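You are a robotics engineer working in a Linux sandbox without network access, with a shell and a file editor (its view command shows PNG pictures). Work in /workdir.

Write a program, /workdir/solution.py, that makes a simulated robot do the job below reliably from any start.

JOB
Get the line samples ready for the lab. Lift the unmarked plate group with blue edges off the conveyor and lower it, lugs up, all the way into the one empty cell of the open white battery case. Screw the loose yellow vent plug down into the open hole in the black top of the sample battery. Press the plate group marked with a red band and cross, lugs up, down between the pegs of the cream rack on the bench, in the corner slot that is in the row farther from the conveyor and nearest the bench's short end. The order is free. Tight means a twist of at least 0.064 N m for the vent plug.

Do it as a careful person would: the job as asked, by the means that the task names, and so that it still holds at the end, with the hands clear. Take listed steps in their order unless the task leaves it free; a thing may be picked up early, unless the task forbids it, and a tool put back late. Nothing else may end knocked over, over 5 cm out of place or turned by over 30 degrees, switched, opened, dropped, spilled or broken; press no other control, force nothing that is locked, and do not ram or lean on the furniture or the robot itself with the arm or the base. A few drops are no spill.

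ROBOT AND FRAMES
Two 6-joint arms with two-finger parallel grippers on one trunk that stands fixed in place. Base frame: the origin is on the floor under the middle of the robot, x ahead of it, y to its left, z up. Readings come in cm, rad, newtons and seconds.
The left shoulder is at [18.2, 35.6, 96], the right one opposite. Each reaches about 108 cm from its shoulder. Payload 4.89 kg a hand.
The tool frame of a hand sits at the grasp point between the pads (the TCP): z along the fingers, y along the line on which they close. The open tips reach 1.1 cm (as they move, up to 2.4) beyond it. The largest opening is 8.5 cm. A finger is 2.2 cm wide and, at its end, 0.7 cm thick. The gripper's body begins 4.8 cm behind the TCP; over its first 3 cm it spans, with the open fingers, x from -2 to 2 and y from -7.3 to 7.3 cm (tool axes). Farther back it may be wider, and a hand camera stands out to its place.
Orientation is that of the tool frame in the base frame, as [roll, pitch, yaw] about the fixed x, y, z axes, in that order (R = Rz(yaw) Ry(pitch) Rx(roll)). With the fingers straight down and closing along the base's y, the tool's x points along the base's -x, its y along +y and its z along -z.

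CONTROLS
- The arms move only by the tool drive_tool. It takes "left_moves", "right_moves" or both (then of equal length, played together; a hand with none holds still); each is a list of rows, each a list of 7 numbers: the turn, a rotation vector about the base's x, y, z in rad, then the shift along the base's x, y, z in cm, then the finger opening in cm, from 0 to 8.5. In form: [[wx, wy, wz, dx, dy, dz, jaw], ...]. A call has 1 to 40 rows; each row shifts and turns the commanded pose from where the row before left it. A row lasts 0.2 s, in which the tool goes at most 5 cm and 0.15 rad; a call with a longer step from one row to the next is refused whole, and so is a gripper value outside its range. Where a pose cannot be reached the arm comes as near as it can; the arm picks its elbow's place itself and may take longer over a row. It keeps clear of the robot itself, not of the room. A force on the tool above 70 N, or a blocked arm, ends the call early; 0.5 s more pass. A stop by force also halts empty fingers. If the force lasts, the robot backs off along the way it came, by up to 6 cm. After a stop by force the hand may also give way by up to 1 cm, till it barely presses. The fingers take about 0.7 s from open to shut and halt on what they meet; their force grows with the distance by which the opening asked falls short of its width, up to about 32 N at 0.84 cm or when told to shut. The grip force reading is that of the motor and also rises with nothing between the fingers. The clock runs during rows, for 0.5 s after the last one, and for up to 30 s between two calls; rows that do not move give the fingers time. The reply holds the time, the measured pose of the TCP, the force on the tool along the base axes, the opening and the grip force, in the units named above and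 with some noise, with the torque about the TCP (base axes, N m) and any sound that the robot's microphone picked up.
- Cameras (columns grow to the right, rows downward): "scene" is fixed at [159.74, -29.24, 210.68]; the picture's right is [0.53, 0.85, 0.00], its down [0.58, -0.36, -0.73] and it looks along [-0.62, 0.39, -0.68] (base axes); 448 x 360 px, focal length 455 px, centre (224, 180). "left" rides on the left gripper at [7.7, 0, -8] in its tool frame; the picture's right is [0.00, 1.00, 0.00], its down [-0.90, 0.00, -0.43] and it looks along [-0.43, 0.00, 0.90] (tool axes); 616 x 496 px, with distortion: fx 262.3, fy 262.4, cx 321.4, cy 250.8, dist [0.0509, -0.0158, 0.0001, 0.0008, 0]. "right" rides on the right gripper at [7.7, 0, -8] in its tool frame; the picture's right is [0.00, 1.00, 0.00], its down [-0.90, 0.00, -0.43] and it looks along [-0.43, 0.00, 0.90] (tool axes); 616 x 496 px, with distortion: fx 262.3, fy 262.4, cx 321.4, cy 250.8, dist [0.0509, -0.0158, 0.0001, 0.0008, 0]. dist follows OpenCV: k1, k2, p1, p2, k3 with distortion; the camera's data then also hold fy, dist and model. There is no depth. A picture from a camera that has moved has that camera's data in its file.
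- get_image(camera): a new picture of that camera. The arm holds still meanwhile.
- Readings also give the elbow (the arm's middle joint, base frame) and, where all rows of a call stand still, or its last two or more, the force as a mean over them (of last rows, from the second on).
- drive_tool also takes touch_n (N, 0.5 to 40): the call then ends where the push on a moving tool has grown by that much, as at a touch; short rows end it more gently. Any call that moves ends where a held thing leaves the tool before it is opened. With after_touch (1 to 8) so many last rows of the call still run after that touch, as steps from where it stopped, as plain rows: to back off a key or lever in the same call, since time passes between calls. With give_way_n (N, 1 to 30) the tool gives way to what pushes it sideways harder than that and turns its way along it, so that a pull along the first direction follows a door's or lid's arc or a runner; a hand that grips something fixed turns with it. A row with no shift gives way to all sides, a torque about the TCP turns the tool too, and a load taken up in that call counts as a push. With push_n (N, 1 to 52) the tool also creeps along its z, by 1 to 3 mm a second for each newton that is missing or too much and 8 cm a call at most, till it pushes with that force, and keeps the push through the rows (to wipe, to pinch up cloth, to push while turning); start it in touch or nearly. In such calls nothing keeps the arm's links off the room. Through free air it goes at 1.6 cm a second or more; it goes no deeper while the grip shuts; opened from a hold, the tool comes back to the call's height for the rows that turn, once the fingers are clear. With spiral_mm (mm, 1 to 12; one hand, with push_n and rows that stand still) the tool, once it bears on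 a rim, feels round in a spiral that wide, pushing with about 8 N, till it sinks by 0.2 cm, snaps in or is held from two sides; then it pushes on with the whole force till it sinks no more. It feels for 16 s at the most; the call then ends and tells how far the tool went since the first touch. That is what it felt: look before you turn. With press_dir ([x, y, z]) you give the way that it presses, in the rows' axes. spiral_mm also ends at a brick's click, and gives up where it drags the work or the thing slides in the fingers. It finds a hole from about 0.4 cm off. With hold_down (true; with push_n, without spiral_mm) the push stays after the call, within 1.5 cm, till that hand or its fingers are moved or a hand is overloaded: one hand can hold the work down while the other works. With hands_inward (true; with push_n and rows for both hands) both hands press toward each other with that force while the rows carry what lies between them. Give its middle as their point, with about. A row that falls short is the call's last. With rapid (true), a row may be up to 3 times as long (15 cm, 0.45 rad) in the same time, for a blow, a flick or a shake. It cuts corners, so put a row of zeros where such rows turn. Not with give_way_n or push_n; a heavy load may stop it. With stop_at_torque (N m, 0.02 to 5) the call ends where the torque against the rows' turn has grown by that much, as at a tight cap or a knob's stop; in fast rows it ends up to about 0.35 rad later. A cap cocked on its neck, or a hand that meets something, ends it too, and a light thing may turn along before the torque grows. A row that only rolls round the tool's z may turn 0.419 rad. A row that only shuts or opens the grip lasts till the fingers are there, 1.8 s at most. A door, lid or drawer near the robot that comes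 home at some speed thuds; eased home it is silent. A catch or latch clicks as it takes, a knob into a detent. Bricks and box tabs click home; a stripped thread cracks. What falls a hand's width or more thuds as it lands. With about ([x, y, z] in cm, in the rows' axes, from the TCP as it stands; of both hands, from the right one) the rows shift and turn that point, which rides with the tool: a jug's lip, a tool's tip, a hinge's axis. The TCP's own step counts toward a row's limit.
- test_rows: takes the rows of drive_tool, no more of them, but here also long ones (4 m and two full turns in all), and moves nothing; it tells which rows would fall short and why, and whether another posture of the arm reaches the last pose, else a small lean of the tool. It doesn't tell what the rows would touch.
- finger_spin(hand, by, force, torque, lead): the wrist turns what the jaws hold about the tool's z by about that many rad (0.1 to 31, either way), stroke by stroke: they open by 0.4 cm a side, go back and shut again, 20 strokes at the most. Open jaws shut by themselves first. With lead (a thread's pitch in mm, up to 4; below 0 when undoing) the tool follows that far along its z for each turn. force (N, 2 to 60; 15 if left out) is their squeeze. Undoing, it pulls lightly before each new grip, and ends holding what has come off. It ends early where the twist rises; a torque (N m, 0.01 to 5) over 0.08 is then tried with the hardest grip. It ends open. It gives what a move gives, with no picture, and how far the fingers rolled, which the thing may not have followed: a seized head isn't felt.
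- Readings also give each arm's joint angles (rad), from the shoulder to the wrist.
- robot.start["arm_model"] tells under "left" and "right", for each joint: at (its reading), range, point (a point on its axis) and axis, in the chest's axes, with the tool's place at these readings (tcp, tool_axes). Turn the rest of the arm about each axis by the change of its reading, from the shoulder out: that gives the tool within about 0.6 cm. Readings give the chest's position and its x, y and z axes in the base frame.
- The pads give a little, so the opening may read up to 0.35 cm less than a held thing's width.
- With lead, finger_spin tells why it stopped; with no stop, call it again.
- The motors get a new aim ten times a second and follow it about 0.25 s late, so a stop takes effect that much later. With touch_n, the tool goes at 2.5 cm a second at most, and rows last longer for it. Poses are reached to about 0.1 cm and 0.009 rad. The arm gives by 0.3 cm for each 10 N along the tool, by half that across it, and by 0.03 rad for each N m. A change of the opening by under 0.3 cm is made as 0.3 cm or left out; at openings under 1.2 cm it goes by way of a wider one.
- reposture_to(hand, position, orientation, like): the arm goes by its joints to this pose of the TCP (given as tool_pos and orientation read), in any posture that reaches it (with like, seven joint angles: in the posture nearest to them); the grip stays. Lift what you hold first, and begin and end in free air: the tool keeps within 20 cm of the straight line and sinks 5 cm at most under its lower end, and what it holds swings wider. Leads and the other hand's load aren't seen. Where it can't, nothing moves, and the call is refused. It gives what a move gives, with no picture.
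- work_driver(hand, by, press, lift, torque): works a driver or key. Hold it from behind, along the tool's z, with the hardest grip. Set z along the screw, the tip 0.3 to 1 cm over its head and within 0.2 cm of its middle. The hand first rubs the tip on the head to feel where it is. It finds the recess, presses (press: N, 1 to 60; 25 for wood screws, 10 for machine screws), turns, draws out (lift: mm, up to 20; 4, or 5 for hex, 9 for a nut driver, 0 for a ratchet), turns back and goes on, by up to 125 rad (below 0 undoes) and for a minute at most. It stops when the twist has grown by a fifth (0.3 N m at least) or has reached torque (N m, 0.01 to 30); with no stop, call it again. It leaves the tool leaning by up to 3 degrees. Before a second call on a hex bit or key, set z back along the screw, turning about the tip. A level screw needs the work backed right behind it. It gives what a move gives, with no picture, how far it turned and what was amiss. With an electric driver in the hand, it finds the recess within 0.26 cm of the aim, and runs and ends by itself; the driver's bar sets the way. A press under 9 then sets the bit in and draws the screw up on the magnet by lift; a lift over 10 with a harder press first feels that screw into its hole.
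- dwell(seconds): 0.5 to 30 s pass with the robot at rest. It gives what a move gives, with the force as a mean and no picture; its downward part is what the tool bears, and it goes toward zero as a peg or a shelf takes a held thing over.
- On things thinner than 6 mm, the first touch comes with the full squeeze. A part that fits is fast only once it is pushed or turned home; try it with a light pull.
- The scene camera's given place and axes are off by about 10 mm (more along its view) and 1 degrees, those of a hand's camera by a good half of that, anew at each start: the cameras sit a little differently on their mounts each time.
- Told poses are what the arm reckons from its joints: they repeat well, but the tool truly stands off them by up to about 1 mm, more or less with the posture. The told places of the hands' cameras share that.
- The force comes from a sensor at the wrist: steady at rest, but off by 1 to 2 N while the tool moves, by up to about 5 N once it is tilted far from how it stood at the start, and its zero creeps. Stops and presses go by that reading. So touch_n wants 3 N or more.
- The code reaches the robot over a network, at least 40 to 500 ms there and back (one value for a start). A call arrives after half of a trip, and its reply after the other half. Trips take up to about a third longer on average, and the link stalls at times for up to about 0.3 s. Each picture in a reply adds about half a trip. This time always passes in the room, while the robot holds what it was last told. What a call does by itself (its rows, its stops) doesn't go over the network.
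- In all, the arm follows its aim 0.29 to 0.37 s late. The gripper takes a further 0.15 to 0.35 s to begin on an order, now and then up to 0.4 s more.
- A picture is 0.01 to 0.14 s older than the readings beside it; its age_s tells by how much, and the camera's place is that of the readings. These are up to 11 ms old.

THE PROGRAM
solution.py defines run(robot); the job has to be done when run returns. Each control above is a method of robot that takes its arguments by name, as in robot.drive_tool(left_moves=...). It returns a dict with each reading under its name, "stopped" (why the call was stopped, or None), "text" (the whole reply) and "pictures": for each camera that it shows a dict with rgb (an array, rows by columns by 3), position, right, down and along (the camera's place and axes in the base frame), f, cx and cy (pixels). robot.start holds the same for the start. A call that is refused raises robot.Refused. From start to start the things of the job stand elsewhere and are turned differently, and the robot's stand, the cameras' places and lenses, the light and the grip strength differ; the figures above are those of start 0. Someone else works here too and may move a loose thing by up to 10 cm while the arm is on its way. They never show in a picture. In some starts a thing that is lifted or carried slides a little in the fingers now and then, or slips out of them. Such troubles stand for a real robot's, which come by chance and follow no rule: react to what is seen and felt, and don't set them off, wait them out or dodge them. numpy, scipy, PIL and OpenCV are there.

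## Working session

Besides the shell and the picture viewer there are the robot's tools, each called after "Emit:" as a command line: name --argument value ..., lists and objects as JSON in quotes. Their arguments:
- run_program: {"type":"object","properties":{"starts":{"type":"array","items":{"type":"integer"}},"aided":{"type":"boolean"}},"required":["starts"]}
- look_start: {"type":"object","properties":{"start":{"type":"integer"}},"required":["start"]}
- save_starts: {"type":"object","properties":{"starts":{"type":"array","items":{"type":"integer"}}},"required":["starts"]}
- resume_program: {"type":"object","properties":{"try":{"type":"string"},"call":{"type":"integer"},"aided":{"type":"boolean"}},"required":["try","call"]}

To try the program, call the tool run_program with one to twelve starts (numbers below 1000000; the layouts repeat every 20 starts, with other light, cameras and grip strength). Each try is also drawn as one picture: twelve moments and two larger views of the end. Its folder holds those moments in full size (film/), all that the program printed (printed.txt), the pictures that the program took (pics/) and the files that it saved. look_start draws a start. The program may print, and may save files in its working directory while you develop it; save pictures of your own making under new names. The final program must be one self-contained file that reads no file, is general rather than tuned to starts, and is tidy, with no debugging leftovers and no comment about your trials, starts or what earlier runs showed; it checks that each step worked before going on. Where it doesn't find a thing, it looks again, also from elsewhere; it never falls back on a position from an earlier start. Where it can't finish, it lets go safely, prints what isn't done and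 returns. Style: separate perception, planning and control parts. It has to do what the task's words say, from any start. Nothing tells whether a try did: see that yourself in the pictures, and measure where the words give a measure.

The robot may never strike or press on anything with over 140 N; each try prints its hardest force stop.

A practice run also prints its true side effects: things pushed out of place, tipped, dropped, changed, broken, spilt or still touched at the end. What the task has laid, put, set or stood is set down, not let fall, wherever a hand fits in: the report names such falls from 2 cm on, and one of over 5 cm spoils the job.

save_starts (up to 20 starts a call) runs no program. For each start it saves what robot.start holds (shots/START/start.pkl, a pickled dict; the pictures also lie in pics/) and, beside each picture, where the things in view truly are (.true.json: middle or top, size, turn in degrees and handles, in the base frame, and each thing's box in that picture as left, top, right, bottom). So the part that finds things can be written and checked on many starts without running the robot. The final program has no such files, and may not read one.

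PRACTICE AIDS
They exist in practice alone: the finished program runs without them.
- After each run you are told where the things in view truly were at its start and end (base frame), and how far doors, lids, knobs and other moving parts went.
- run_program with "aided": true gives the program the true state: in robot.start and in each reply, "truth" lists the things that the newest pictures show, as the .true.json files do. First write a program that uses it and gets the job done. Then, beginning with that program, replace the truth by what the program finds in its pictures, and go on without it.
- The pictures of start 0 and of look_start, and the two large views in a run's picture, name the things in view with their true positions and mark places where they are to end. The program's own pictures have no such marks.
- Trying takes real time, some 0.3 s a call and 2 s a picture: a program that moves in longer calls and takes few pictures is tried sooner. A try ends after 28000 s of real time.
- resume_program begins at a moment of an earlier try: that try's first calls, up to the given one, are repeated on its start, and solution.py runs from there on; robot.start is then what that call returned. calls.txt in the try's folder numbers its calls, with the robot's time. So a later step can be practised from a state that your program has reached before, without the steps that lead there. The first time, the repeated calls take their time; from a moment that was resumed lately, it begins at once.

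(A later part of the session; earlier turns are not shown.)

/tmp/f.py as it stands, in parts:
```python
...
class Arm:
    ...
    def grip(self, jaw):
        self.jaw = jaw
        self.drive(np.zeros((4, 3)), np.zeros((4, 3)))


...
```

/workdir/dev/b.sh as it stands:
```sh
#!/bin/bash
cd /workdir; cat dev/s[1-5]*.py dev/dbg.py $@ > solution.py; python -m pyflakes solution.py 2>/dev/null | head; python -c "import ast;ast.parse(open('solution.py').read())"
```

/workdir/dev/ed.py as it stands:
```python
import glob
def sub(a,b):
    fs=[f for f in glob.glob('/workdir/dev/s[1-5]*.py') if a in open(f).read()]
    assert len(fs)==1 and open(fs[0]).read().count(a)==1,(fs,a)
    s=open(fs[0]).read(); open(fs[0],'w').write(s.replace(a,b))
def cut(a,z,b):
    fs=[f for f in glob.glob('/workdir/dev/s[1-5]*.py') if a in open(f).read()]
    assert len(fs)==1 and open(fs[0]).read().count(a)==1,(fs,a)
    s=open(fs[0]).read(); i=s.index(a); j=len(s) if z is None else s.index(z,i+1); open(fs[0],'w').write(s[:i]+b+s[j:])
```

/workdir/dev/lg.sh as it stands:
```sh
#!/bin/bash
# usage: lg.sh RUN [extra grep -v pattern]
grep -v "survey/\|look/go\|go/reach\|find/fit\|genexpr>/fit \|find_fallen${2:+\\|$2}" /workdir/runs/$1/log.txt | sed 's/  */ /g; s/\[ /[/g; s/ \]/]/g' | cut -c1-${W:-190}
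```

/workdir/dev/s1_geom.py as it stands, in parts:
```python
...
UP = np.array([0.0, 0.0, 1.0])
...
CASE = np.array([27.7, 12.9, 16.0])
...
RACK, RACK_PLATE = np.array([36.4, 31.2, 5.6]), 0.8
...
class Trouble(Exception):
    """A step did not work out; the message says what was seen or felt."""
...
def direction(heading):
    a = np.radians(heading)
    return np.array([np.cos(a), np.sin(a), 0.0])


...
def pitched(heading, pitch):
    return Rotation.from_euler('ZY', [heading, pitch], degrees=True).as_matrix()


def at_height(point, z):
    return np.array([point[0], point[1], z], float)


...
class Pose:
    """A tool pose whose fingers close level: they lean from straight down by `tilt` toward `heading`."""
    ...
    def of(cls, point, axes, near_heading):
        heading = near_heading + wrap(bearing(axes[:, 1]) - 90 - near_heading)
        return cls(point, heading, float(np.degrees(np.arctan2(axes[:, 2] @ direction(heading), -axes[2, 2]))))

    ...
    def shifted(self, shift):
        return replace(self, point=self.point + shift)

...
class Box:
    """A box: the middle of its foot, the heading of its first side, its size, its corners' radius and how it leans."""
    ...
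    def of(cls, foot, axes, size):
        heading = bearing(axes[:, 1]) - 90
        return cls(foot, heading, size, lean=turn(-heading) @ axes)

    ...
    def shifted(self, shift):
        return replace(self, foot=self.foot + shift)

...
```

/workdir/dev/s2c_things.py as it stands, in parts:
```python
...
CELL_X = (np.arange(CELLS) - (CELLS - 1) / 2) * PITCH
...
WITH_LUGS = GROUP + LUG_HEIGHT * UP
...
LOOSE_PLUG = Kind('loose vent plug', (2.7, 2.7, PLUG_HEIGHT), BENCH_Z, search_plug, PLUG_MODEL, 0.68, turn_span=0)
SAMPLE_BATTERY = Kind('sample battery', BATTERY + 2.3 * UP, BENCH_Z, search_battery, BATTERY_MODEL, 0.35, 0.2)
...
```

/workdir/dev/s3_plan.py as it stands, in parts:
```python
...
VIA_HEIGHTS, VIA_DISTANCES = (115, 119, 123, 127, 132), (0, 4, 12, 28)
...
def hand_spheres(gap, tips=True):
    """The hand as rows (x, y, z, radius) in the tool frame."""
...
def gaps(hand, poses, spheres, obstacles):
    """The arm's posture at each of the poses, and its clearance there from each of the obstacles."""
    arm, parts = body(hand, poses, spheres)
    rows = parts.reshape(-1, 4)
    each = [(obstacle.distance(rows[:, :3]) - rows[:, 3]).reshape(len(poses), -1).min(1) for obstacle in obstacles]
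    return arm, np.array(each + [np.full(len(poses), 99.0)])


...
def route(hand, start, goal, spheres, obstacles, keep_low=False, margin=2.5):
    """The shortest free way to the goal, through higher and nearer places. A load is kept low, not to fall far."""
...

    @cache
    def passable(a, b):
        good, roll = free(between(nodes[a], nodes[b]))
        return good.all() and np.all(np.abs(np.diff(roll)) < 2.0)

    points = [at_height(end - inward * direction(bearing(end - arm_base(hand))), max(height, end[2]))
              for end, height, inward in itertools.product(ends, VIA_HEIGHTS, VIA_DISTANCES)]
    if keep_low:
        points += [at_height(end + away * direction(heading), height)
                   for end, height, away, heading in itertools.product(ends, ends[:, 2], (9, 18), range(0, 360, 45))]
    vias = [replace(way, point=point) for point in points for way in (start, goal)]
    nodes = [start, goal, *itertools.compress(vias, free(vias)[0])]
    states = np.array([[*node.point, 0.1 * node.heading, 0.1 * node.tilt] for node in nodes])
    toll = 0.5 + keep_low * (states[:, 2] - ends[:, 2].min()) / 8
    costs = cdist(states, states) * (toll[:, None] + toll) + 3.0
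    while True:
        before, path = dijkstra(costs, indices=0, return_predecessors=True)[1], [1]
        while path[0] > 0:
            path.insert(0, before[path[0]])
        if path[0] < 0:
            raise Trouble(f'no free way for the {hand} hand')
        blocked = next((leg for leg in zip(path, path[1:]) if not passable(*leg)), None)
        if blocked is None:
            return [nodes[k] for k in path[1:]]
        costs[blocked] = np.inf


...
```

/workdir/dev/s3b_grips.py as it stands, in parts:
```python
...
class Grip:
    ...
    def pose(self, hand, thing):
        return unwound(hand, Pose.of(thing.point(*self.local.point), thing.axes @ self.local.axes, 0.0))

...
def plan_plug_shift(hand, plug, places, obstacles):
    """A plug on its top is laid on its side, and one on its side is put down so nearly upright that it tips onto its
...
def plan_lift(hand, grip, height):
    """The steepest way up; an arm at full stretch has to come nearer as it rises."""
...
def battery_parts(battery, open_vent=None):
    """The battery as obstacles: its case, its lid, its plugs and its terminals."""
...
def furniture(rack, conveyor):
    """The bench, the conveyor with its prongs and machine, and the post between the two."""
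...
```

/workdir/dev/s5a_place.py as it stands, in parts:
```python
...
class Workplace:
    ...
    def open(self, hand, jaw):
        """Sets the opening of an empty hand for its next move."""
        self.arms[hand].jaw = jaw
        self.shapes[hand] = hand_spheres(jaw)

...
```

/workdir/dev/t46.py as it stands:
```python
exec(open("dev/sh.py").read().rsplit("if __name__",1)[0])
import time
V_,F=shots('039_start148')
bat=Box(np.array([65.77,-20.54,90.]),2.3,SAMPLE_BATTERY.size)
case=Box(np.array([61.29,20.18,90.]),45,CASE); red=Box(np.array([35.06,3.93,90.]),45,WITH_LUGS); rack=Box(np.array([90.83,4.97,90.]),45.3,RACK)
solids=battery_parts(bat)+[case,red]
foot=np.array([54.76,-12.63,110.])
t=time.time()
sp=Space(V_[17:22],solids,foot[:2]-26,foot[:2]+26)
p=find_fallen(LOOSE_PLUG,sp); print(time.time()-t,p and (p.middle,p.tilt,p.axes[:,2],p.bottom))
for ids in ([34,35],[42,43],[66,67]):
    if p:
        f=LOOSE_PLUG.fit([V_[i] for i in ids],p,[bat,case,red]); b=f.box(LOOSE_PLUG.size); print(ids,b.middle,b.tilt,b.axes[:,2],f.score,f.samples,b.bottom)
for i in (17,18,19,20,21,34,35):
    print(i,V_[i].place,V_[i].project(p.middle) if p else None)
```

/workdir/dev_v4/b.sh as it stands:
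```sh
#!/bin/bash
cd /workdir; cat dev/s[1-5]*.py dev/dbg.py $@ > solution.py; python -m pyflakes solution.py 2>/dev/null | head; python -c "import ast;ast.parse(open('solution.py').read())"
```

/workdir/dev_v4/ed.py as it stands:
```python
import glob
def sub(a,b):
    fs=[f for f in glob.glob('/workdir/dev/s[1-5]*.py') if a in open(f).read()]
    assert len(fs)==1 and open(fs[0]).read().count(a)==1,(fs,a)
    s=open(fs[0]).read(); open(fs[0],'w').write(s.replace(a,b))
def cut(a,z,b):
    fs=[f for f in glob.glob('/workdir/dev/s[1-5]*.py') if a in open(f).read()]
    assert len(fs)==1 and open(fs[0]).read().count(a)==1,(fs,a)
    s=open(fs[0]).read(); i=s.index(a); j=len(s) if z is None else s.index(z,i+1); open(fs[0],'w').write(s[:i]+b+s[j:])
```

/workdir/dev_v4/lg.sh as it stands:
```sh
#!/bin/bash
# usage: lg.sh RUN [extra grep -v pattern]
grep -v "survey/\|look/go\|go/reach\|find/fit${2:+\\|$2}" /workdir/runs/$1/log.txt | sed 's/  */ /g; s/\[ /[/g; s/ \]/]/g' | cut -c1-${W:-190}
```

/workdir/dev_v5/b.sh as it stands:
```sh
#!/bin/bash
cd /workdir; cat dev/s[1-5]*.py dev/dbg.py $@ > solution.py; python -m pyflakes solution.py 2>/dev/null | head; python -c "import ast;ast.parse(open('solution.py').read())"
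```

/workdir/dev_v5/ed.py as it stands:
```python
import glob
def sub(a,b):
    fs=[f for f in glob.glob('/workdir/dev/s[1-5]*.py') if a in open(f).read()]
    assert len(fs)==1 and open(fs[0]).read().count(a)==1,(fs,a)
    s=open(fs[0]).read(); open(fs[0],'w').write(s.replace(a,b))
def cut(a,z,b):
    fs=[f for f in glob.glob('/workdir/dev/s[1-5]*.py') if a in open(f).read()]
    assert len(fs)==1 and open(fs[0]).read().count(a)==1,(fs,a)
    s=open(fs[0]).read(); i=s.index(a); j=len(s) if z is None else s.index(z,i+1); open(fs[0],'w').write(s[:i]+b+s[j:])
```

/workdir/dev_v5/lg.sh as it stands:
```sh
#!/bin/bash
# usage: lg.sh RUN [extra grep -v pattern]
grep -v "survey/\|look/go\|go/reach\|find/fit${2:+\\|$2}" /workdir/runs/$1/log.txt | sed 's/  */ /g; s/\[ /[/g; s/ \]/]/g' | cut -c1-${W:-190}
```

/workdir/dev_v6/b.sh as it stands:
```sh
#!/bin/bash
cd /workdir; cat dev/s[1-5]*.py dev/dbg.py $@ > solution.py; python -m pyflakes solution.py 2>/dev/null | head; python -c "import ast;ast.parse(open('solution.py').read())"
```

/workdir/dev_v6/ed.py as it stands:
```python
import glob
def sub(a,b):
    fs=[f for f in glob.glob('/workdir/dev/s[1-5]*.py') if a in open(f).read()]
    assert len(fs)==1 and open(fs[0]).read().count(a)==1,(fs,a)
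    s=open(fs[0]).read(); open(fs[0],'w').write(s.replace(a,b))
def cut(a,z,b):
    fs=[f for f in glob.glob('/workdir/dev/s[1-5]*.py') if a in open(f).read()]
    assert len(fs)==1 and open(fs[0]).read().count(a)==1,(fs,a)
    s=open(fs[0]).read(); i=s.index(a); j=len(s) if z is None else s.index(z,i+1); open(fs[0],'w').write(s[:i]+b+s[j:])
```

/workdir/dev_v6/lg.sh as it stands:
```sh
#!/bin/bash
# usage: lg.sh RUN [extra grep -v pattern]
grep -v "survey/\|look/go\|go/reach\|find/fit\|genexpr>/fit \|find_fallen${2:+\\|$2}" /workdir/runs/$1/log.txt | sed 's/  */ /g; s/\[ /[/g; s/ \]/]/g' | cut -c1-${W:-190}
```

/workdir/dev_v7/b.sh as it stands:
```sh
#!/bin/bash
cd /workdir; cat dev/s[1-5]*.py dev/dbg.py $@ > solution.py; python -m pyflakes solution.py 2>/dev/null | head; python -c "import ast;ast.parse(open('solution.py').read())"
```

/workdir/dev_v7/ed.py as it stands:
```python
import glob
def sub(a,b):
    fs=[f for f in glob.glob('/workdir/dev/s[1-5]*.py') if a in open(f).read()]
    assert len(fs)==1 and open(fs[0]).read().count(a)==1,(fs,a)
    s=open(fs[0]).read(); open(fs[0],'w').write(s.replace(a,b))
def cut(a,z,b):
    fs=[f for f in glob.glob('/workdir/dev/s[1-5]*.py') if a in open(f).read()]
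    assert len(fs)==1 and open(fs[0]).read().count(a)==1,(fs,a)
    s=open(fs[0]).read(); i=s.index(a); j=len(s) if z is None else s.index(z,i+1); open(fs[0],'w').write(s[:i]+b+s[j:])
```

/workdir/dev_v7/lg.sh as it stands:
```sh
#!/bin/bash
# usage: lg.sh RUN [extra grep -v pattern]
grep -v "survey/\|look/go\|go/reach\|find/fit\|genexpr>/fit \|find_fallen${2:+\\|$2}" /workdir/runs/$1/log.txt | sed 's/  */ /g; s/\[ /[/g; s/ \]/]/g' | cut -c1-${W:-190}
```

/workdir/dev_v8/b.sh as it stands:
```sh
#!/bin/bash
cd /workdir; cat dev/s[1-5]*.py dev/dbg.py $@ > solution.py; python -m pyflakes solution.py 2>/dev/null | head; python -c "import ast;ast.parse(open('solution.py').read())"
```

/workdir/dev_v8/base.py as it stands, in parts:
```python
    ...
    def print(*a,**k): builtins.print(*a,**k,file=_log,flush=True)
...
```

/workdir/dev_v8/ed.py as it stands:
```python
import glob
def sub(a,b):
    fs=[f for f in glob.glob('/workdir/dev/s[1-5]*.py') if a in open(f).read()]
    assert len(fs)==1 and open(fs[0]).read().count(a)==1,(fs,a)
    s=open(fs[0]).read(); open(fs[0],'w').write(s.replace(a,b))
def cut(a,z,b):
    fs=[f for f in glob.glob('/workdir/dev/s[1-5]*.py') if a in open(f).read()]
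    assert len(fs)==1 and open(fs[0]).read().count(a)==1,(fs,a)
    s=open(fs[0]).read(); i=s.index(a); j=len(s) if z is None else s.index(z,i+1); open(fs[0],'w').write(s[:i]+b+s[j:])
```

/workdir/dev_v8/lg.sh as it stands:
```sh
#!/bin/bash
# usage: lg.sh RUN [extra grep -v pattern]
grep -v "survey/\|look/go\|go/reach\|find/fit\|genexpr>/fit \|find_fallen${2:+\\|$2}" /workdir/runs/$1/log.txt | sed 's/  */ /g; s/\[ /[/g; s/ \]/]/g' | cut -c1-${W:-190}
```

```bash
cd /workdir; cat >> dev/t46.py <<'E'
blue=Box(np.array([100.57,61.12,92.]),45,WITH_LUGS)
obs=furniture(rack,blue)+[case,red,rack]+battery_parts(bat,CELL_X[3])
places=[Box(np.array([55.88,2.11,90]),0,LOOSE_PLUG.size)]
t=time.time(); m=plan_plug_shift('right',p,places,obs); print(time.time()-t, m and (m.grip,m.thing.foot,m.thing.heading,m.thing.tilt,m.target.tilt, m.grip.pose('right',m.thing)))
E
python dev/t46.py | tail -5; dev/b.sh; grep -n "" runs/039_start148/calls.txt | sed -n 38,50p | cut -c1-150
```

```text
20 [ 60.72 -18.62 126.51] [320.74 170.51]
21 [ 51.2   -4.6  126.47] [331.21 176.64]
34 [ 45.52 -13.32 121.43] [325.65 199.74]
35 [ 51.06 -21.75 121.45] [326.92 199.53]
1.4351544380187988 (Grip(local=Pose(point=array([-0.77,  0.  ,  2.79]), heading=0, tilt=35), width=2.7, opening=4.7, merit=-0.0), array([ 55.73, -12.53,  90.  ]), 270, 0.0, 0.0, Pose(point=array([ 55.73, -11.76,  92.79]), heading=np.float64(-90.00000000000001), tilt=34.99999999999999))
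38:38 90.2 s drive_tool
39:39 92.7 s drive_tool
40:40 98.1 s drive_tool
41:41 100.4 s drive_tool
42:42 102.2 s drive_tool
43:43 104.6 s drive_tool
44:44 106.5 s drive_tool
45:45 108.9 s drive_tool
46:46 109.3 s get_image
47:47 112.2 s drive_tool
48:48 112.5 s get_image
49:49 116.8 s drive_tool
50:50 117.2 s get_image
```

Emit:
resume_program --try "039_start148" --call 44

```text
start 148: the program ran to its end; ended at 650 s after 232 calls; force stops 0; side effects: vent plug tipped; picture: runs/040_start148/film.png
truly, at the start (base frame, cm): plate group middle [100.4, 61.2, 99.5], turned 45.0 degrees; dry sample battery middle [65.8, -20.5, 99.6], turned -88.0 degrees; red-crossed plate group middle [35.1, 4.0, 97.5], turned 45.0 degrees; fourth rack slot top [75.7, 5.6, 90.8], turned 45.0 degrees; vent plug middle [58.8, -18.6, 108.2], turned -88.0 degrees; vent plug middle [63.4, -18.4, 108.2], turned -88.0 degrees; vent plug middle [67.9, -18.2, 108.2], turned -88.0 degrees; white plate group middle [53.2, 12.2, 97.9], turned 135.0 degrees; vent plug middle [55.9, 2.1, 90.8], turned 45.0 degrees; vent plug middle [72.5, -18.0, 108.2], turned -88.0 degrees; white plate group middle [56.4, 15.4, 97.9], turned 135.0 degrees; vent plug middle [77.0, -17.8, 108.2], turned -88.0 degrees; white plate group middle [59.6, 18.6, 97.9], turned 135.0 degrees
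truly, at the end (base frame, cm): plate group middle [62.8, 21.7, 97.9], turned -45.0 degrees; dry sample battery middle [65.8, -20.5, 99.6], turned -88.0 degrees; red-crossed plate group middle [75.6, 5.7, 98.3], turned 45.0 degrees; fourth rack slot top [75.7, 5.6, 90.8], turned 45.0 degrees; vent plug middle [58.8, -18.6, 108.2], turned -88.0 degrees; vent plug middle [63.4, -18.4, 108.2], turned -88.0 degrees; vent plug middle [67.9, -18.2, 108.2], turned -88.0 degrees
truly, parts that move: top bench drawer slides from 0 (shut) to 380 (open) mm: 0 at the start, 0 to 0 on the way, 0 at the end; slat belt slides from 0 (shut) to 520 (open) mm: -0 at the start, -0 to -0 on the way, -0 at the end; tamper foot slides from 0 (shut) to 28 (open) mm: -0 at the start, -0 to -0 on the way, -0 at the end
Trying to screw the vent plug into the sample battery: no free way for the right hand.
Trying to screw the vent plug into the sample battery: no free way for the right hand.
Trying to screw the vent plug into the sample battery: no free way for the right hand.
Trying to screw the vent plug into the sample battery: no free way for the right hand.
Trying to screw the vent plug into the sample battery: no free way for the right hand.
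Trying to screw the vent plug into the sample battery: no free way for the right hand.
Trying to screw the vent plug into the sample battery: no free way for the right hand.
Trying to screw the vent plug into the sample battery: no free way for the right hand.
Trying to screw the vent plug into the sample battery: no free way for the right hand.
Trying to screw the vent plug into the sample battery: no free way for the right hand.
Trying to screw the vent plug into the sample battery: no free way for the right hand.
Trying to screw the vent plug into the sample battery: no free way for the right hand.
Not done: screw the vent plug into the sample battery.
```

```bash
cd /workdir; W=220 dev/lg.sh 040_start148 | head -30; grep -n "" runs/040_start148/log.txt | sed -n 1,400p | grep -v "find_fallen\|find/fit\|genexpr" | cut -c1-170 | sed -n 10,50p
```

```text
 fit refit/fit [12, 13] [65.73 -20.58 90.] 2.2 pitch -0.0 moved [-0.04 0.02 0.] 0.61/0.54/402 
 fit refit/fit [20, 21] [55.25 -13.13 91.35] 63.4 pitch 57.3 moved [0. 0.08 0.04] 0.82/0.82/48 
PRINT Trying to screw the vent plug into the sample battery: no free way for the right hand.
#47 234 r recover/grip [58.37 -11.99 114.39] 11/-5.1 F [-0.5 0.2 0.5] T [-0.05 -0.09 -0.01] g 4.68 0.1 
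#48 236 r let_go/let_go/grip [58.37 -11.99 114.39] 11/-5.1 F [-0.7 0.4 0.2] T [-0.08 -0.1 -0.01] g 3.67 0.0 
 fit refit/fit [22, 23] [65.75 -20.56 90.] 2.3 pitch -0.0 moved [0.02 0.02 0.] 0.62/0.51/373 
 fit refit/fit [24, 25] [55.2 -13.12 91.35] 63.4 pitch 57.3 moved [-0. 0.04 -0.02] 0.80/0.80/48 
PRINT Trying to screw the vent plug into the sample battery: no free way for the right hand.
#57 255 r recover/grip [58.37 -11.94 114.49] 11/-4.8 F [-0.8 0.4 -0.1] T [-0.08 -0.12 -0.01] g 4.68 0.1 
#58 257 r let_go/let_go/grip [58.37 -11.94 114.49] 11/-4.8 F [-0.5 0.9 -0.1] T [-0.14 -0.08 -0.01] g 3.67 0.1 
 fit refit/fit [26, 27] [65.75 -20.56 90.] 2.3 pitch -0.0 moved [0. 0. 0.] 0.62/0.52/374 
 fit refit/fit [28, 29] [55.23 -13.15 91.35] 63.4 pitch 57.3 moved [-0. -0.04 0.] 0.82/0.82/48 
PRINT Trying to screw the vent plug into the sample battery: no free way for the right hand.
#67 276 r recover/grip [58.36 -11.85 114.4] 11/-5.0 F [-0.7 0.5 -0.1] T [-0.09 -0.09 -0.01] g 4.68 0.0 
#68 278 r let_go/let_go/grip [58.36 -11.85 114.4] 11/-5.0 F [-0.7 0.3 -0.2] T [-0.05 -0.1 0.] g 3.67 0.1 
 fit refit/fit [30, 31] [65.75 -20.58 90.] 2.3 pitch -0.0 moved [0. -0.02 0.] 0.62/0.51/377 
 fit refit/fit [32, 33] [55.23 -13.12 91.35] 63.4 pitch 57.3 moved [0. 0.02 0.02] 0.79/0.79/48 
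PRINT Trying to screw the vent plug into the sample battery: no free way for the right hand.
#77 297 r recover/grip [58.34 -11.92 114.43] 11/-4.9 F [-0.6 0.4 0.1] T [-0.07 -0.1 -0.01] g 4.68 0.1 
#78 300 r let_go/let_go/grip [58.34 -11.92 114.43] 11/-4.9 F [-0.6 0.3 0.5] T [-0.06 -0.09 -0.01] g 3.67 0.1 
 fit refit/fit [34, 35] [90.84 4.96 90.] 45.3 pitch -0.0 moved [-0.04 0.04 0.] 0.55/0.34/274 
 fit refit/fit [36, 37] [35.09 3.93 90.] 45.1 pitch -0.0 moved [-0. 0.04 0.] 0.78/0.75/311 
 fit confirm/fit [38] [35.14 3.92 90.] 45.0 pitch -0.0 moved [0.02 -0.04 0.] 0.63/0.54/136 
#89 321 r take/meets/shift [35.38 4.18 100.99] 45/20.3 F [-0.5 -0.2 -0.2] T [0.03 -0.09 -0.02] g 7.0 0.0 {'touch_n': 6} 
#90 323 r work/take/grip [35.34 4.21 101.] 45/20.2 F [0. 1. -0.3] T [-0.29 0.23 0.] g 3.92 30.2 
#91 326 r work/lift/move [35.38 4.15 104.97] 45/20.2 F [-0.4 0. -12.6] T [0.05 -0.13 -0.03] g 3.92 29.7 
 fit measure_hold/fit_held [39] [75.5 5.45 99.33] 45.2 pitch 0.3 moved [-0.15 -0.12 -0.23] 0.83/0.61/193 
 fit measure_hold/fit_held [39] [75.5 5.45 99.3] 45.2 pitch 0.6 moved [-0.16 -0.11 0.73] 0.83/0.56/193 
 fit measure_hold/fit_held [39] [75.53 5.5 96.36] 45.2 pitch 0.0 moved [-0.1 -0.1 -1.2] 0.61/0.00/228 
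 fit measure_hold/fit_held [39] [75.53 5.5 96.33] 45.2 pitch 0.0 moved [-0.1 -0.1 -0.23] 0.61/0.00/225 
25:#18 162 l go/reach/move [ 64.02  19.97 125.92] -55/-9.8 F [-0.4  0.8  0.2] T [-0.12 -0.07  0.  ] g 8.51 0.0  
26:#20 168 l go/reach/move [ 66.03  23.88 125.97] 70/-5.1 F [-0.1  0.   0.3] T [-0.01 -0.03 -0.01] g 8.51 0.0  
27:#22 171 l go/reach/move [ 75.92  32.02 125.02] 35/25.1 F [-0.7 -0.4  0.2] T [ 0.04 -0.12 -0.02] g 8.51 0.0  
28:#24 173 l go/reach/move [ 80.03  46.08 124.  ] -0/25.2 F [-0.2 -0.3  0.6] T [ 0.02 -0.03 -0.01] g 8.51 0.1  
36:#26 182 l go/reach/move [ 38.09  54.9  129.92] 0/-0.1 F [ 0.1  0.2 -0.5] T [-0.03  0.01 -0.01] g 8.51 0.0  
37:#27 185 r go/reach/move [ 68.19 -21.49 122.29] -20/-0.3 F [-0.5  0.9 -0.4] T [-0.14 -0.09 -0.02] g 8.48 0.2  
38:#29 189 r go/reach/move [ 66.95 -18.37 122.53] 60/-0.1 F [ 0.   0.1 -0.4] T [-0.02  0.    0.  ] g 8.48 0.1  
39:  fit refit/fit [12, 13] [ 65.73 -20.58  90.  ] 2.2 pitch -0.0 moved [-0.04  0.02  0.  ] 0.61/0.54/402 
40:#31 192 r go/reach/move [ 45.93 -17.2  137.93] 5/0.4 F [ 0.3  0.8 -0.5] T [-0.11  0.04 -0.01] g 8.48 0.0  
41:#33 196 r go/reach/move [ 43.92  -5.11 131.96] 80/-15.4 F [-0.3  0.6 -0.2] T [-0.1  -0.03  0.01] g 8.48 0.0  
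42:#35 199 r go/reach/move [ 61.94  -3.15 128.08] 50/0.1 F [-0.1  0.  -0.2] T [-0.01 -0.03  0.  ] g 8.48 0.1  
43:#37 202 r go/reach/move [ 75.94 -27.19 129.94] 5/15.1 F [ 0.5  0.5 -0.1] T [-0.09  0.05 -0.01] g 8.48 0.1  
44:#39 206 r go/reach/move [ 65.78 -33.08 132.04] -55/10.1 F [ 0.2  1.3 -0.4] T [-0.2   0.02 -0.04] g 8.48 0.1  
45:#41 209 r go/reach/move [ 47.91 -13.09 128.92] -110/-9.8 F [ 0.2 -0.6 -0.3] T [0.09 0.   0.  ] g 8.48 0.0  
97:#43 225 r go/reach/move [ 54.42 -12.42 114.54] 1/4.7 F [-0.6  0.7  0.1] T [-0.12 -0.08 -0.01] g 8.48 0.1  
98:#45 227 r go/reach/move [ 58.35 -11.97 114.4 ] 11/-5.1 F [-0.5  0.1 -0.1] T [-0.03 -0.07 -0.01] g 8.48 0.1  
99:  fit refit/fit [20, 21] [ 55.25 -13.13  91.35] 63.4 pitch 57.3 moved [0.   0.08 0.04] 0.82/0.82/48 
100:PRINT Trying to screw the vent plug into the sample battery: no free way for the right hand.
101:#47 234 r recover/grip [ 58.37 -11.99 114.39] 11/-5.1 F [-0.5  0.2  0.5] T [-0.05 -0.09 -0.01] g 4.68 0.1  
102:#48 236 r let_go/let_go/grip [ 58.37 -11.99 114.39] 11/-5.1 F [-0.7  0.4  0.2] T [-0.08 -0.1  -0.01] g 3.67 0.0  
103:#49 238 r go/reach/move [ 68.15 -21.47 122.38] -20/0.0 F [-1.1  0.7 -0.3] T [-0.12 -0.15 -0.01] g 3.67 0.2  
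104:#51 242 r go/reach/move [ 66.95 -18.29 122.41] 60/0.1 F [-0.2 -0.2  0.5] T [ 0.01 -0.05 -0.01] g 3.67 0.0  
105:  fit refit/fit [22, 23] [ 65.75 -20.56  90.  ] 2.3 pitch -0.0 moved [0.02 0.02 0.  ] 0.62/0.51/373 
106:#53 246 r go/reach/move [ 54.38 -12.36 114.42] 1/5.0 F [-0.1  0.  -0.2] T [ 0.   -0.03  0.  ] g 3.67 0.1  
107:#55 248 r go/reach/move [ 58.37 -11.94 114.48] 11/-4.8 F [-0.7  0.2 -0.2] T [-0.07 -0.11 -0.01] g 3.67 0.1  
108:  fit refit/fit [24, 25] [ 55.2  -13.12  91.35] 63.4 pitch 57.3 moved [-0.    0.04 -0.02] 0.80/0.80/48 
109:PRINT Trying to screw the vent plug into the sample battery: no free way for the right hand.
110:#57 255 r recover/grip [ 58.37 -11.94 114.49] 11/-4.8 F [-0.8  0.4 -0.1] T [-0.08 -0.12 -0.01] g 4.68 0.1  
111:#58 257 r let_go/let_go/grip [ 58.37 -11.94 114.49] 11/-4.8 F [-0.5  0.9 -0.1] T [-0.14 -0.08 -0.01] g 3.67 0.1  
112:#59 259 r go/reach/move [ 68.11 -21.46 122.38] -20/-0.3 F [-0.5  0.2  0. ] T [-0.04 -0.07 -0.01] g 3.67 0.0  
113:#61 263 r go/reach/move [ 67.03 -18.32 122.38] 60/-0.0 F [ 0.1  0.6 -0.3] T [-0.11  0.02 -0.01] g 3.67 0.1  
114:  fit refit/fit [26, 27] [ 65.75 -20.56  90.  ] 2.3 pitch -0.0 moved [0. 0. 0.] 0.62/0.52/374 
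115:#63 267 r go/reach/move [ 54.3  -12.39 114.42] 1/5.2 F [0.7 0.6 0.7] T [-0.09  0.1  -0.02] g 3.67 0.0  
116:#65 270 r go/reach/move [ 58.37 -11.85 114.39] 11/-5.1 F [-0.9  0.8  0.1] T [-0.12 -0.12  0.  ] g 3.67 0.0  
117:  fit refit/fit [28, 29] [ 55.23 -13.15  91.35] 63.4 pitch 57.3 moved [-0.   -0.04  0.  ] 0.82/0.82/48 
118:PRINT Trying to screw the vent plug into the sample battery: no free way for the right hand.
119:#67 276 r recover/grip [ 58.36 -11.85 114.4 ] 11/-5.0 F [-0.7  0.5 -0.1] T [-0.09 -0.09 -0.01] g 4.68 0.0  
120:#68 278 r let_go/let_go/grip [ 58.36 -11.85 114.4 ] 11/-5.0 F [-0.7  0.3 -0.2] T [-0.05 -0.1   0.  ] g 3.67 0.1  
121:#69 281 r go/reach/move [ 68.14 -21.45 122.41] -21/-0.1 F [-0.4  1.  -0.5] T [-0.16 -0.06 -0.01] g 3.67 0.1  
122:#71 285 r go/reach/move [ 67.08 -18.32 122.39] 60/-0.1 F [-0.1  0.1  0.3] T [-0.02 -0.02  0.  ] g 3.67 0.1  
123:  fit refit/fit [30, 31] [ 65.75 -20.58  90.  ] 2.3 pitch -0.0 moved [ 0.   -0.02  0.  ] 0.62/0.51/377 
```

```bash
cd /workdir; cat > dev/t47.py <<'E'
exec(open('dev/data.py').read())
bat=Box(np.array([65.75,-20.56,90.]),2.3,SAMPLE_BATTERY.size)
case=Box(np.array([61.29,20.18,90.]),45,CASE); red=Box(np.array([35.06,3.93,90.]),45,WITH_LUGS); rack=Box(np.array([90.83,4.97,90.]),45.3,RACK)
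blue=Box(np.array([100.57,61.12,92.]),45,WITH_LUGS)
p=Box.of(np.array([55.25,-13.13,91.35]),pitched(52,90),LOOSE_PLUG.size)
obs=furniture(rack,blue)+[case,red,rack]+battery_parts(bat,CELL_X[3])
places=[Box(np.array([55.88,2.11,90]),0,LOOSE_PLUG.size)]
m=plan_plug_shift('right',p,places,obs); g=m.grip.pose('right',m.thing); print(m.grip,g)
h=plan_lift('right',g,5)[-1]; sp=hand_spheres(m.grip.opening)
print(gaps('right',[g.shifted(z*UP) for z in range(0,26,2)],sp,obs+[p])[1].round(1))
s=Pose(np.array([58.37,-11.99,114.39]),11,-5)
try: print(route('right',s,h,sp,obs+[p]))
except Trouble as e: print(e)
E
python dev/t47.py
```

```text
Grip(local=Pose(point=array([-0.77,  0.  ,  2.79]), heading=0, tilt=35), width=2.7, opening=4.7, merit=-0.0) Pose(point=array([ 55.74, -11.73,  92.79]), heading=np.float64(-90.0), tilt=34.99999999999999)
[[ 1.   3.   5.   7.   9.  11.  13.  15.  17.  19.  21.  23.  25. ]
 [57.7 58.4 58.9 59.1 59.4 59.8 60.2 60.7 61.3 61.9 62.5 63.2 64. ]
 [66.4 66.4 66.4 66.4 66.4 66.4 66.4 66.5 66.6 66.8 67.  67.2 67.6]
 [44.5 45.2 45.9 46.7 47.5 48.4 48.8 49.1 49.5 49.9 50.5 51.1 51.7]
 [44.4 44.4 44.4 44.4 44.4 44.4 44.4 44.4 44.4 44.4 44.4 44.4 44.4]
 [ 2.6  3.3  3.3  3.3  3.3  3.3  3.6  4.5  5.9  7.4  9.2 11.  12.8]
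 [11.5 12.9 14.2 14.4 14.4 14.4 14.6 15.1 15.7 16.6 17.6 18.8 20. ]
 [ 9.5  9.7 10.2 11.  12.1 13.4 14.8 16.3 17.9 19.5 21.2 23.  24.8]
 [ 0.7  0.7  0.7  0.7  0.7  0.7  0.7  0.7  1.7  3.3  5.   6.9  8.8]
 [ 3.5  2.7  2.7  3.   2.6  1.7  1.   0.3  0.5  2.2  3.9  5.7  7.7]
 [ 2.8  4.8  6.   6.   6.2  5.8  5.   4.1  3.8  3.9  4.7  6.   7.6]
 [ 3.1  5.   6.1  6.   6.3  5.3  4.7  3.8  3.5  3.6  4.4  5.8  7.4]
 [ 5.3  6.8  7.9  7.9  7.1  6.2  5.9  5.5  5.2  5.3  5.9  7.   8.4]
 [12.7 13.6 13.2 12.6 12.4 12.1 11.9 11.9 12.  12.4 13.1 13.7 14.5]
 [16.9 17.1 16.4 16.  15.8 15.8 15.8 15.8 15.9 16.2 16.8 17.5 18.4]
 [ 5.5  6.9  8.4 10.1 11.9 11.8 11.1 10.6 10.5 10.5 10.7 11.2 12.1]
 [18.4 19.1 19.8 20.7 20.3 19.9 19.8 19.8 19.8 20.  20.4 20.7 21.1]
 [ 0.8  0.8  2.2  4.   6.   7.9  9.9 11.9 13.9 15.9 17.9 19.9 21.9]
 [99.  99.  99.  99.  99.  99.  99.  99.  99.  99.  99.  99.  99. ]]
no free way for the right hand
```

```bash
cd /workdir; python - <<'E'
exec(open('/workdir/dev/ed.py').read())
sub('''    if keep_low:
        points += [at_height(end + away * direction(heading), height)
                   for end, height, away, heading in itertools.product(ends, ends[:, 2], (9, 18), range(0, 360, 45))]
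''','''    rings = [(VIA_HEIGHTS[0], 5)] + keep_low * list(itertools.product(ends[:, 2], (9, 18)))
    points += [at_height(end + away * direction(heading), height)
               for end, (height, away), heading in itertools.product(ends, rings, range(0, 360, 45))]
''')
E
python dev/t47.py | tail -1; python dev/t20.py
```

```text
no free way for the right hand
0 2.0/-0.6 (45, 20, 2.3, 7.0, 45) [(55, -8, 105, 44), (78, 6, 115, 44)] t15 pick 77 42..-27 1.5s
1 5.1/-0.6 (45, 20, 2.3, 7.0, 45) [(44, -6, 115, 44), (72, -7, 123, 44)] t0 pick 123 47..-22 13.9s
2 5.1/-0.6 (45, 20, 2.3, 7.0, 45) [(70, -14, 105, 44), (70, -14, 111, 44)] t5 pick 53 42..-27 0.9s
3 7.5/-0.6 (45, 20, 2.3, 7.0, 45) [(37, -12, 105, 45), (67, 6, 111, 45)] t0 pick 121 62..-7 1.7s
4 3.1/-0.6 (45, -15, 2.3, 7.0, 225) [(55, -8, 105, -135), (65, -1, 105, -135), (76, 5, 111, -135)] t5 pick 73 39..-30 0.8s
5 5.1/-0.6 (45, 20, 2.3, 7.0, 45) [(49, -5, 105, 44), (74, -1, 111, 44)] t35 pick 23 18..-31 0.8s
6 6.4/-0.6 (45, 20, 2.3, 7.0, 45) [(46, -5, 105, 44), (53, -11, 111, 44)] t5 pick 127 58..-11 1.1s
7 3.5/-0.6 (45, 20, 2.3, 7.0, 45) [(74, -17, 105, 45), (74, -17, 111, 45)] t0 pick 79 39..-30 drag t56 1.0s
8 7.5/-0.6 (45, 20, 2.3, 7.0, 45) [(42, -2, 105, 45), (48, -9, 111, 45)] t20 pick 101 60..-9 1.5s
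9 3.5/-0.6 (45, 20, 2.3, 7.0, 45) [(50, -9, 115, 45), (76, -10, 127, 45)] t25 pick 9 15..-54 drag t56 8.1s
10 5.1/-0.6 (45, 20, 2.3, 7.0, 45) [(56, -9, 105, 44), (77, 5, 111, 44)] t0 pick 113 56..-13 0.9s
11 5.1/-0.6 (45, 20, 2.3, 7.0, 45) [(70, -14, 105, 44), (70, -14, 111, 44)] t0 pick 123 48..-21 0.9s
12 3.5/-0.6 (45, 20, 2.3, 7.0, 45) [(74, -17, 105, 45), (74, -17, 111, 45)] t15 pick 79 29..-40 drag t56 1.0s
13 6.4/-0.6 (45, 20, 2.3, 7.0, 45) [(67, -10, 105, 44), (67, -10, 111, 44)] t0 pick 27 36..-33 1.1s
14 5.1/-0.6 (45, 20, 2.3, 7.0, 45) [(57, -14, 105, 44), (70, -14, 111, 44)] t0 pick 123 49..-20 0.9s
15 5.1/-0.6 (225, -20, 2.3, 7.0, 225) [(42, -12, 105, -135), (72, -7, 127, -135), (79, 2, 115, -135)] t20 pick 63 55..-14 5.5s
16 5.1/-0.6 (45, 20, 2.3, 7.0, 45) [(70, -14, 105, 44), (70, -14, 111, 44)] t15 pick 43 31..-38 1.0s
17 6.4/-0.6 (45, 20, 2.3, 7.0, 45) [(50, 2, 115, 44), (69, -4, 127, 44)] t0 pick 47 63..-6 13.2s
18 3.5/-0.6 (45, 20, 2.3, 7.0, 45) [(74, -17, 105, 45), (74, -17, 111, 45)] t0 pick 89 45..-24 drag t50 1.1s
19 6.4/-0.6 (45, 20, 2.3, 7.0, 45) [(53, -6, 105, 44), (70, 2, 111, 44)] t10 pick 57 35..-34 0.8s
```

```bash
cd /workdir; python - <<'E'
exec(open('/workdir/dev/ed.py').read())
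sub('''        if path[0] < 0:
            raise Trouble(f'no free way for the {hand} hand')
''','''        if path[0] < 0 and margin > 1:
            return route(hand, start, goal, spheres, obstacles, keep_low, 0.8)
        if path[0] < 0:
            raise Trouble(f'no free way for the {hand} hand')
''')
E
time python dev/t47.py | tail -1
```

```text
[Pose(point=array([ 55.74,  -6.73, 115.  ]), heading=11, tilt=-5), Pose(point=array([ 55.74, -11.73,  97.79]), heading=np.float64(-90.0), tilt=34.99999999999999)]
real	0m2.670s
user	0m2.792s
sys	0m0.069s
```

```bash
cd /workdir; dev/b.sh
```

```text
(no output)
```

Emit:
resume_program --try "039_start148" --call 44

```text
start 148: the program did not end by itself; ended at 826 s after 280 calls; force stops 0; side effects: group belt is still touched; picture: runs/041_start148/film.png
truly, at the start (base frame, cm): plate group middle [100.4, 61.2, 99.5], turned 45.0 degrees; dry sample battery middle [65.8, -20.5, 99.6], turned -88.0 degrees; red-crossed plate group middle [35.1, 4.0, 97.5], turned 45.0 degrees; fourth rack slot top [75.7, 5.6, 90.8], turned 45.0 degrees; vent plug middle [58.8, -18.6, 108.2], turned -88.0 degrees; vent plug middle [63.4, -18.4, 108.2], turned -88.0 degrees; vent plug middle [67.9, -18.2, 108.2], turned -88.0 degrees; white plate group middle [53.2, 12.2, 97.9], turned 135.0 degrees; vent plug middle [55.9, 2.1, 90.8], turned 45.0 degrees; vent plug middle [72.5, -18.0, 108.2], turned -88.0 degrees; white plate group middle [56.4, 15.4, 97.9], turned 135.0 degrees; vent plug middle [77.0, -17.8, 108.2], turned -88.0 degrees; white plate group middle [59.6, 18.6, 97.9], turned 135.0 degrees
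truly, at the end (base frame, cm): plate group middle [100.0, 60.4, 117.5], turned 44.0 degrees; dry sample battery middle [65.8, -20.5, 99.6], turned -88.0 degrees; red-crossed plate group middle [75.6, 5.5, 98.3], turned 45.0 degrees; fourth rack slot top [75.7, 5.6, 90.8], turned 45.0 degrees; vent plug middle [54.3, -18.8, 108.2], turned 125.0 degrees; vent plug middle [58.8, -18.6, 108.2], turned -88.0 degrees; vent plug middle [63.4, -18.4, 108.2], turned -88.0 degrees; slat belt middle [82.0, 79.5, 91.6], slid to -0.01 (shut 0.0, open 52.0); vent plug middle [67.9, -18.2, 108.2], turned -88.0 degrees; tamper foot middle [70.5, 90.1, 110.5], slid to -0.0 (shut 0.0, open 2.8)
truly, parts that move: top bench drawer slides from 0 (shut) to 380 (open) mm: 0 at the start, 0 to 0 on the way, 0 at the end; slat belt slides from 0 (shut) to 520 (open) mm: -0 at the start, -0.1 to -0 on the way, -0.1 at the end; tamper foot slides from 0 (shut) to 28 (open) mm: -0 at the start, -0 to -0 on the way, -0 at the end
Trying to screw the vent plug into the sample battery: the right hand stopped in row 17 (right hand): the held thing left the tool; the commanded pose is now the measured one.
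Trying to press the red-marked plate group into the rack: the right hand stopped in row 6 (right hand): the held thing left the tool; the commanded pose is now the measured one.
Trying to lower the blue-edged plate group into the case: the left hand stopped in row 14 (left hand): the held thing left the tool; the commanded pose is now the measured one.
Trying to lower the blue-edged plate group into the case: the left hand stopped in row 6 (left hand): the held thing left the tool; the commanded pose is now the measured one.
Trying to lower the blue-edged plate group into the case: the left hand stopped in row 6 (left hand): the held thing left the tool; the commanded pose is now the measured one.
solution.py:1007: UserWarning: Graph has negative weights: dijkstra will give inaccurate results if the graph contains negative cycles. Consider johnson or bellman_ford.
  before, path = dijkstra(costs, indices=0, return_predecessors=True)[1], [1]
terminate called after throwing an instance of 'std::bad_alloc'
  what():  std::bad_alloc
```

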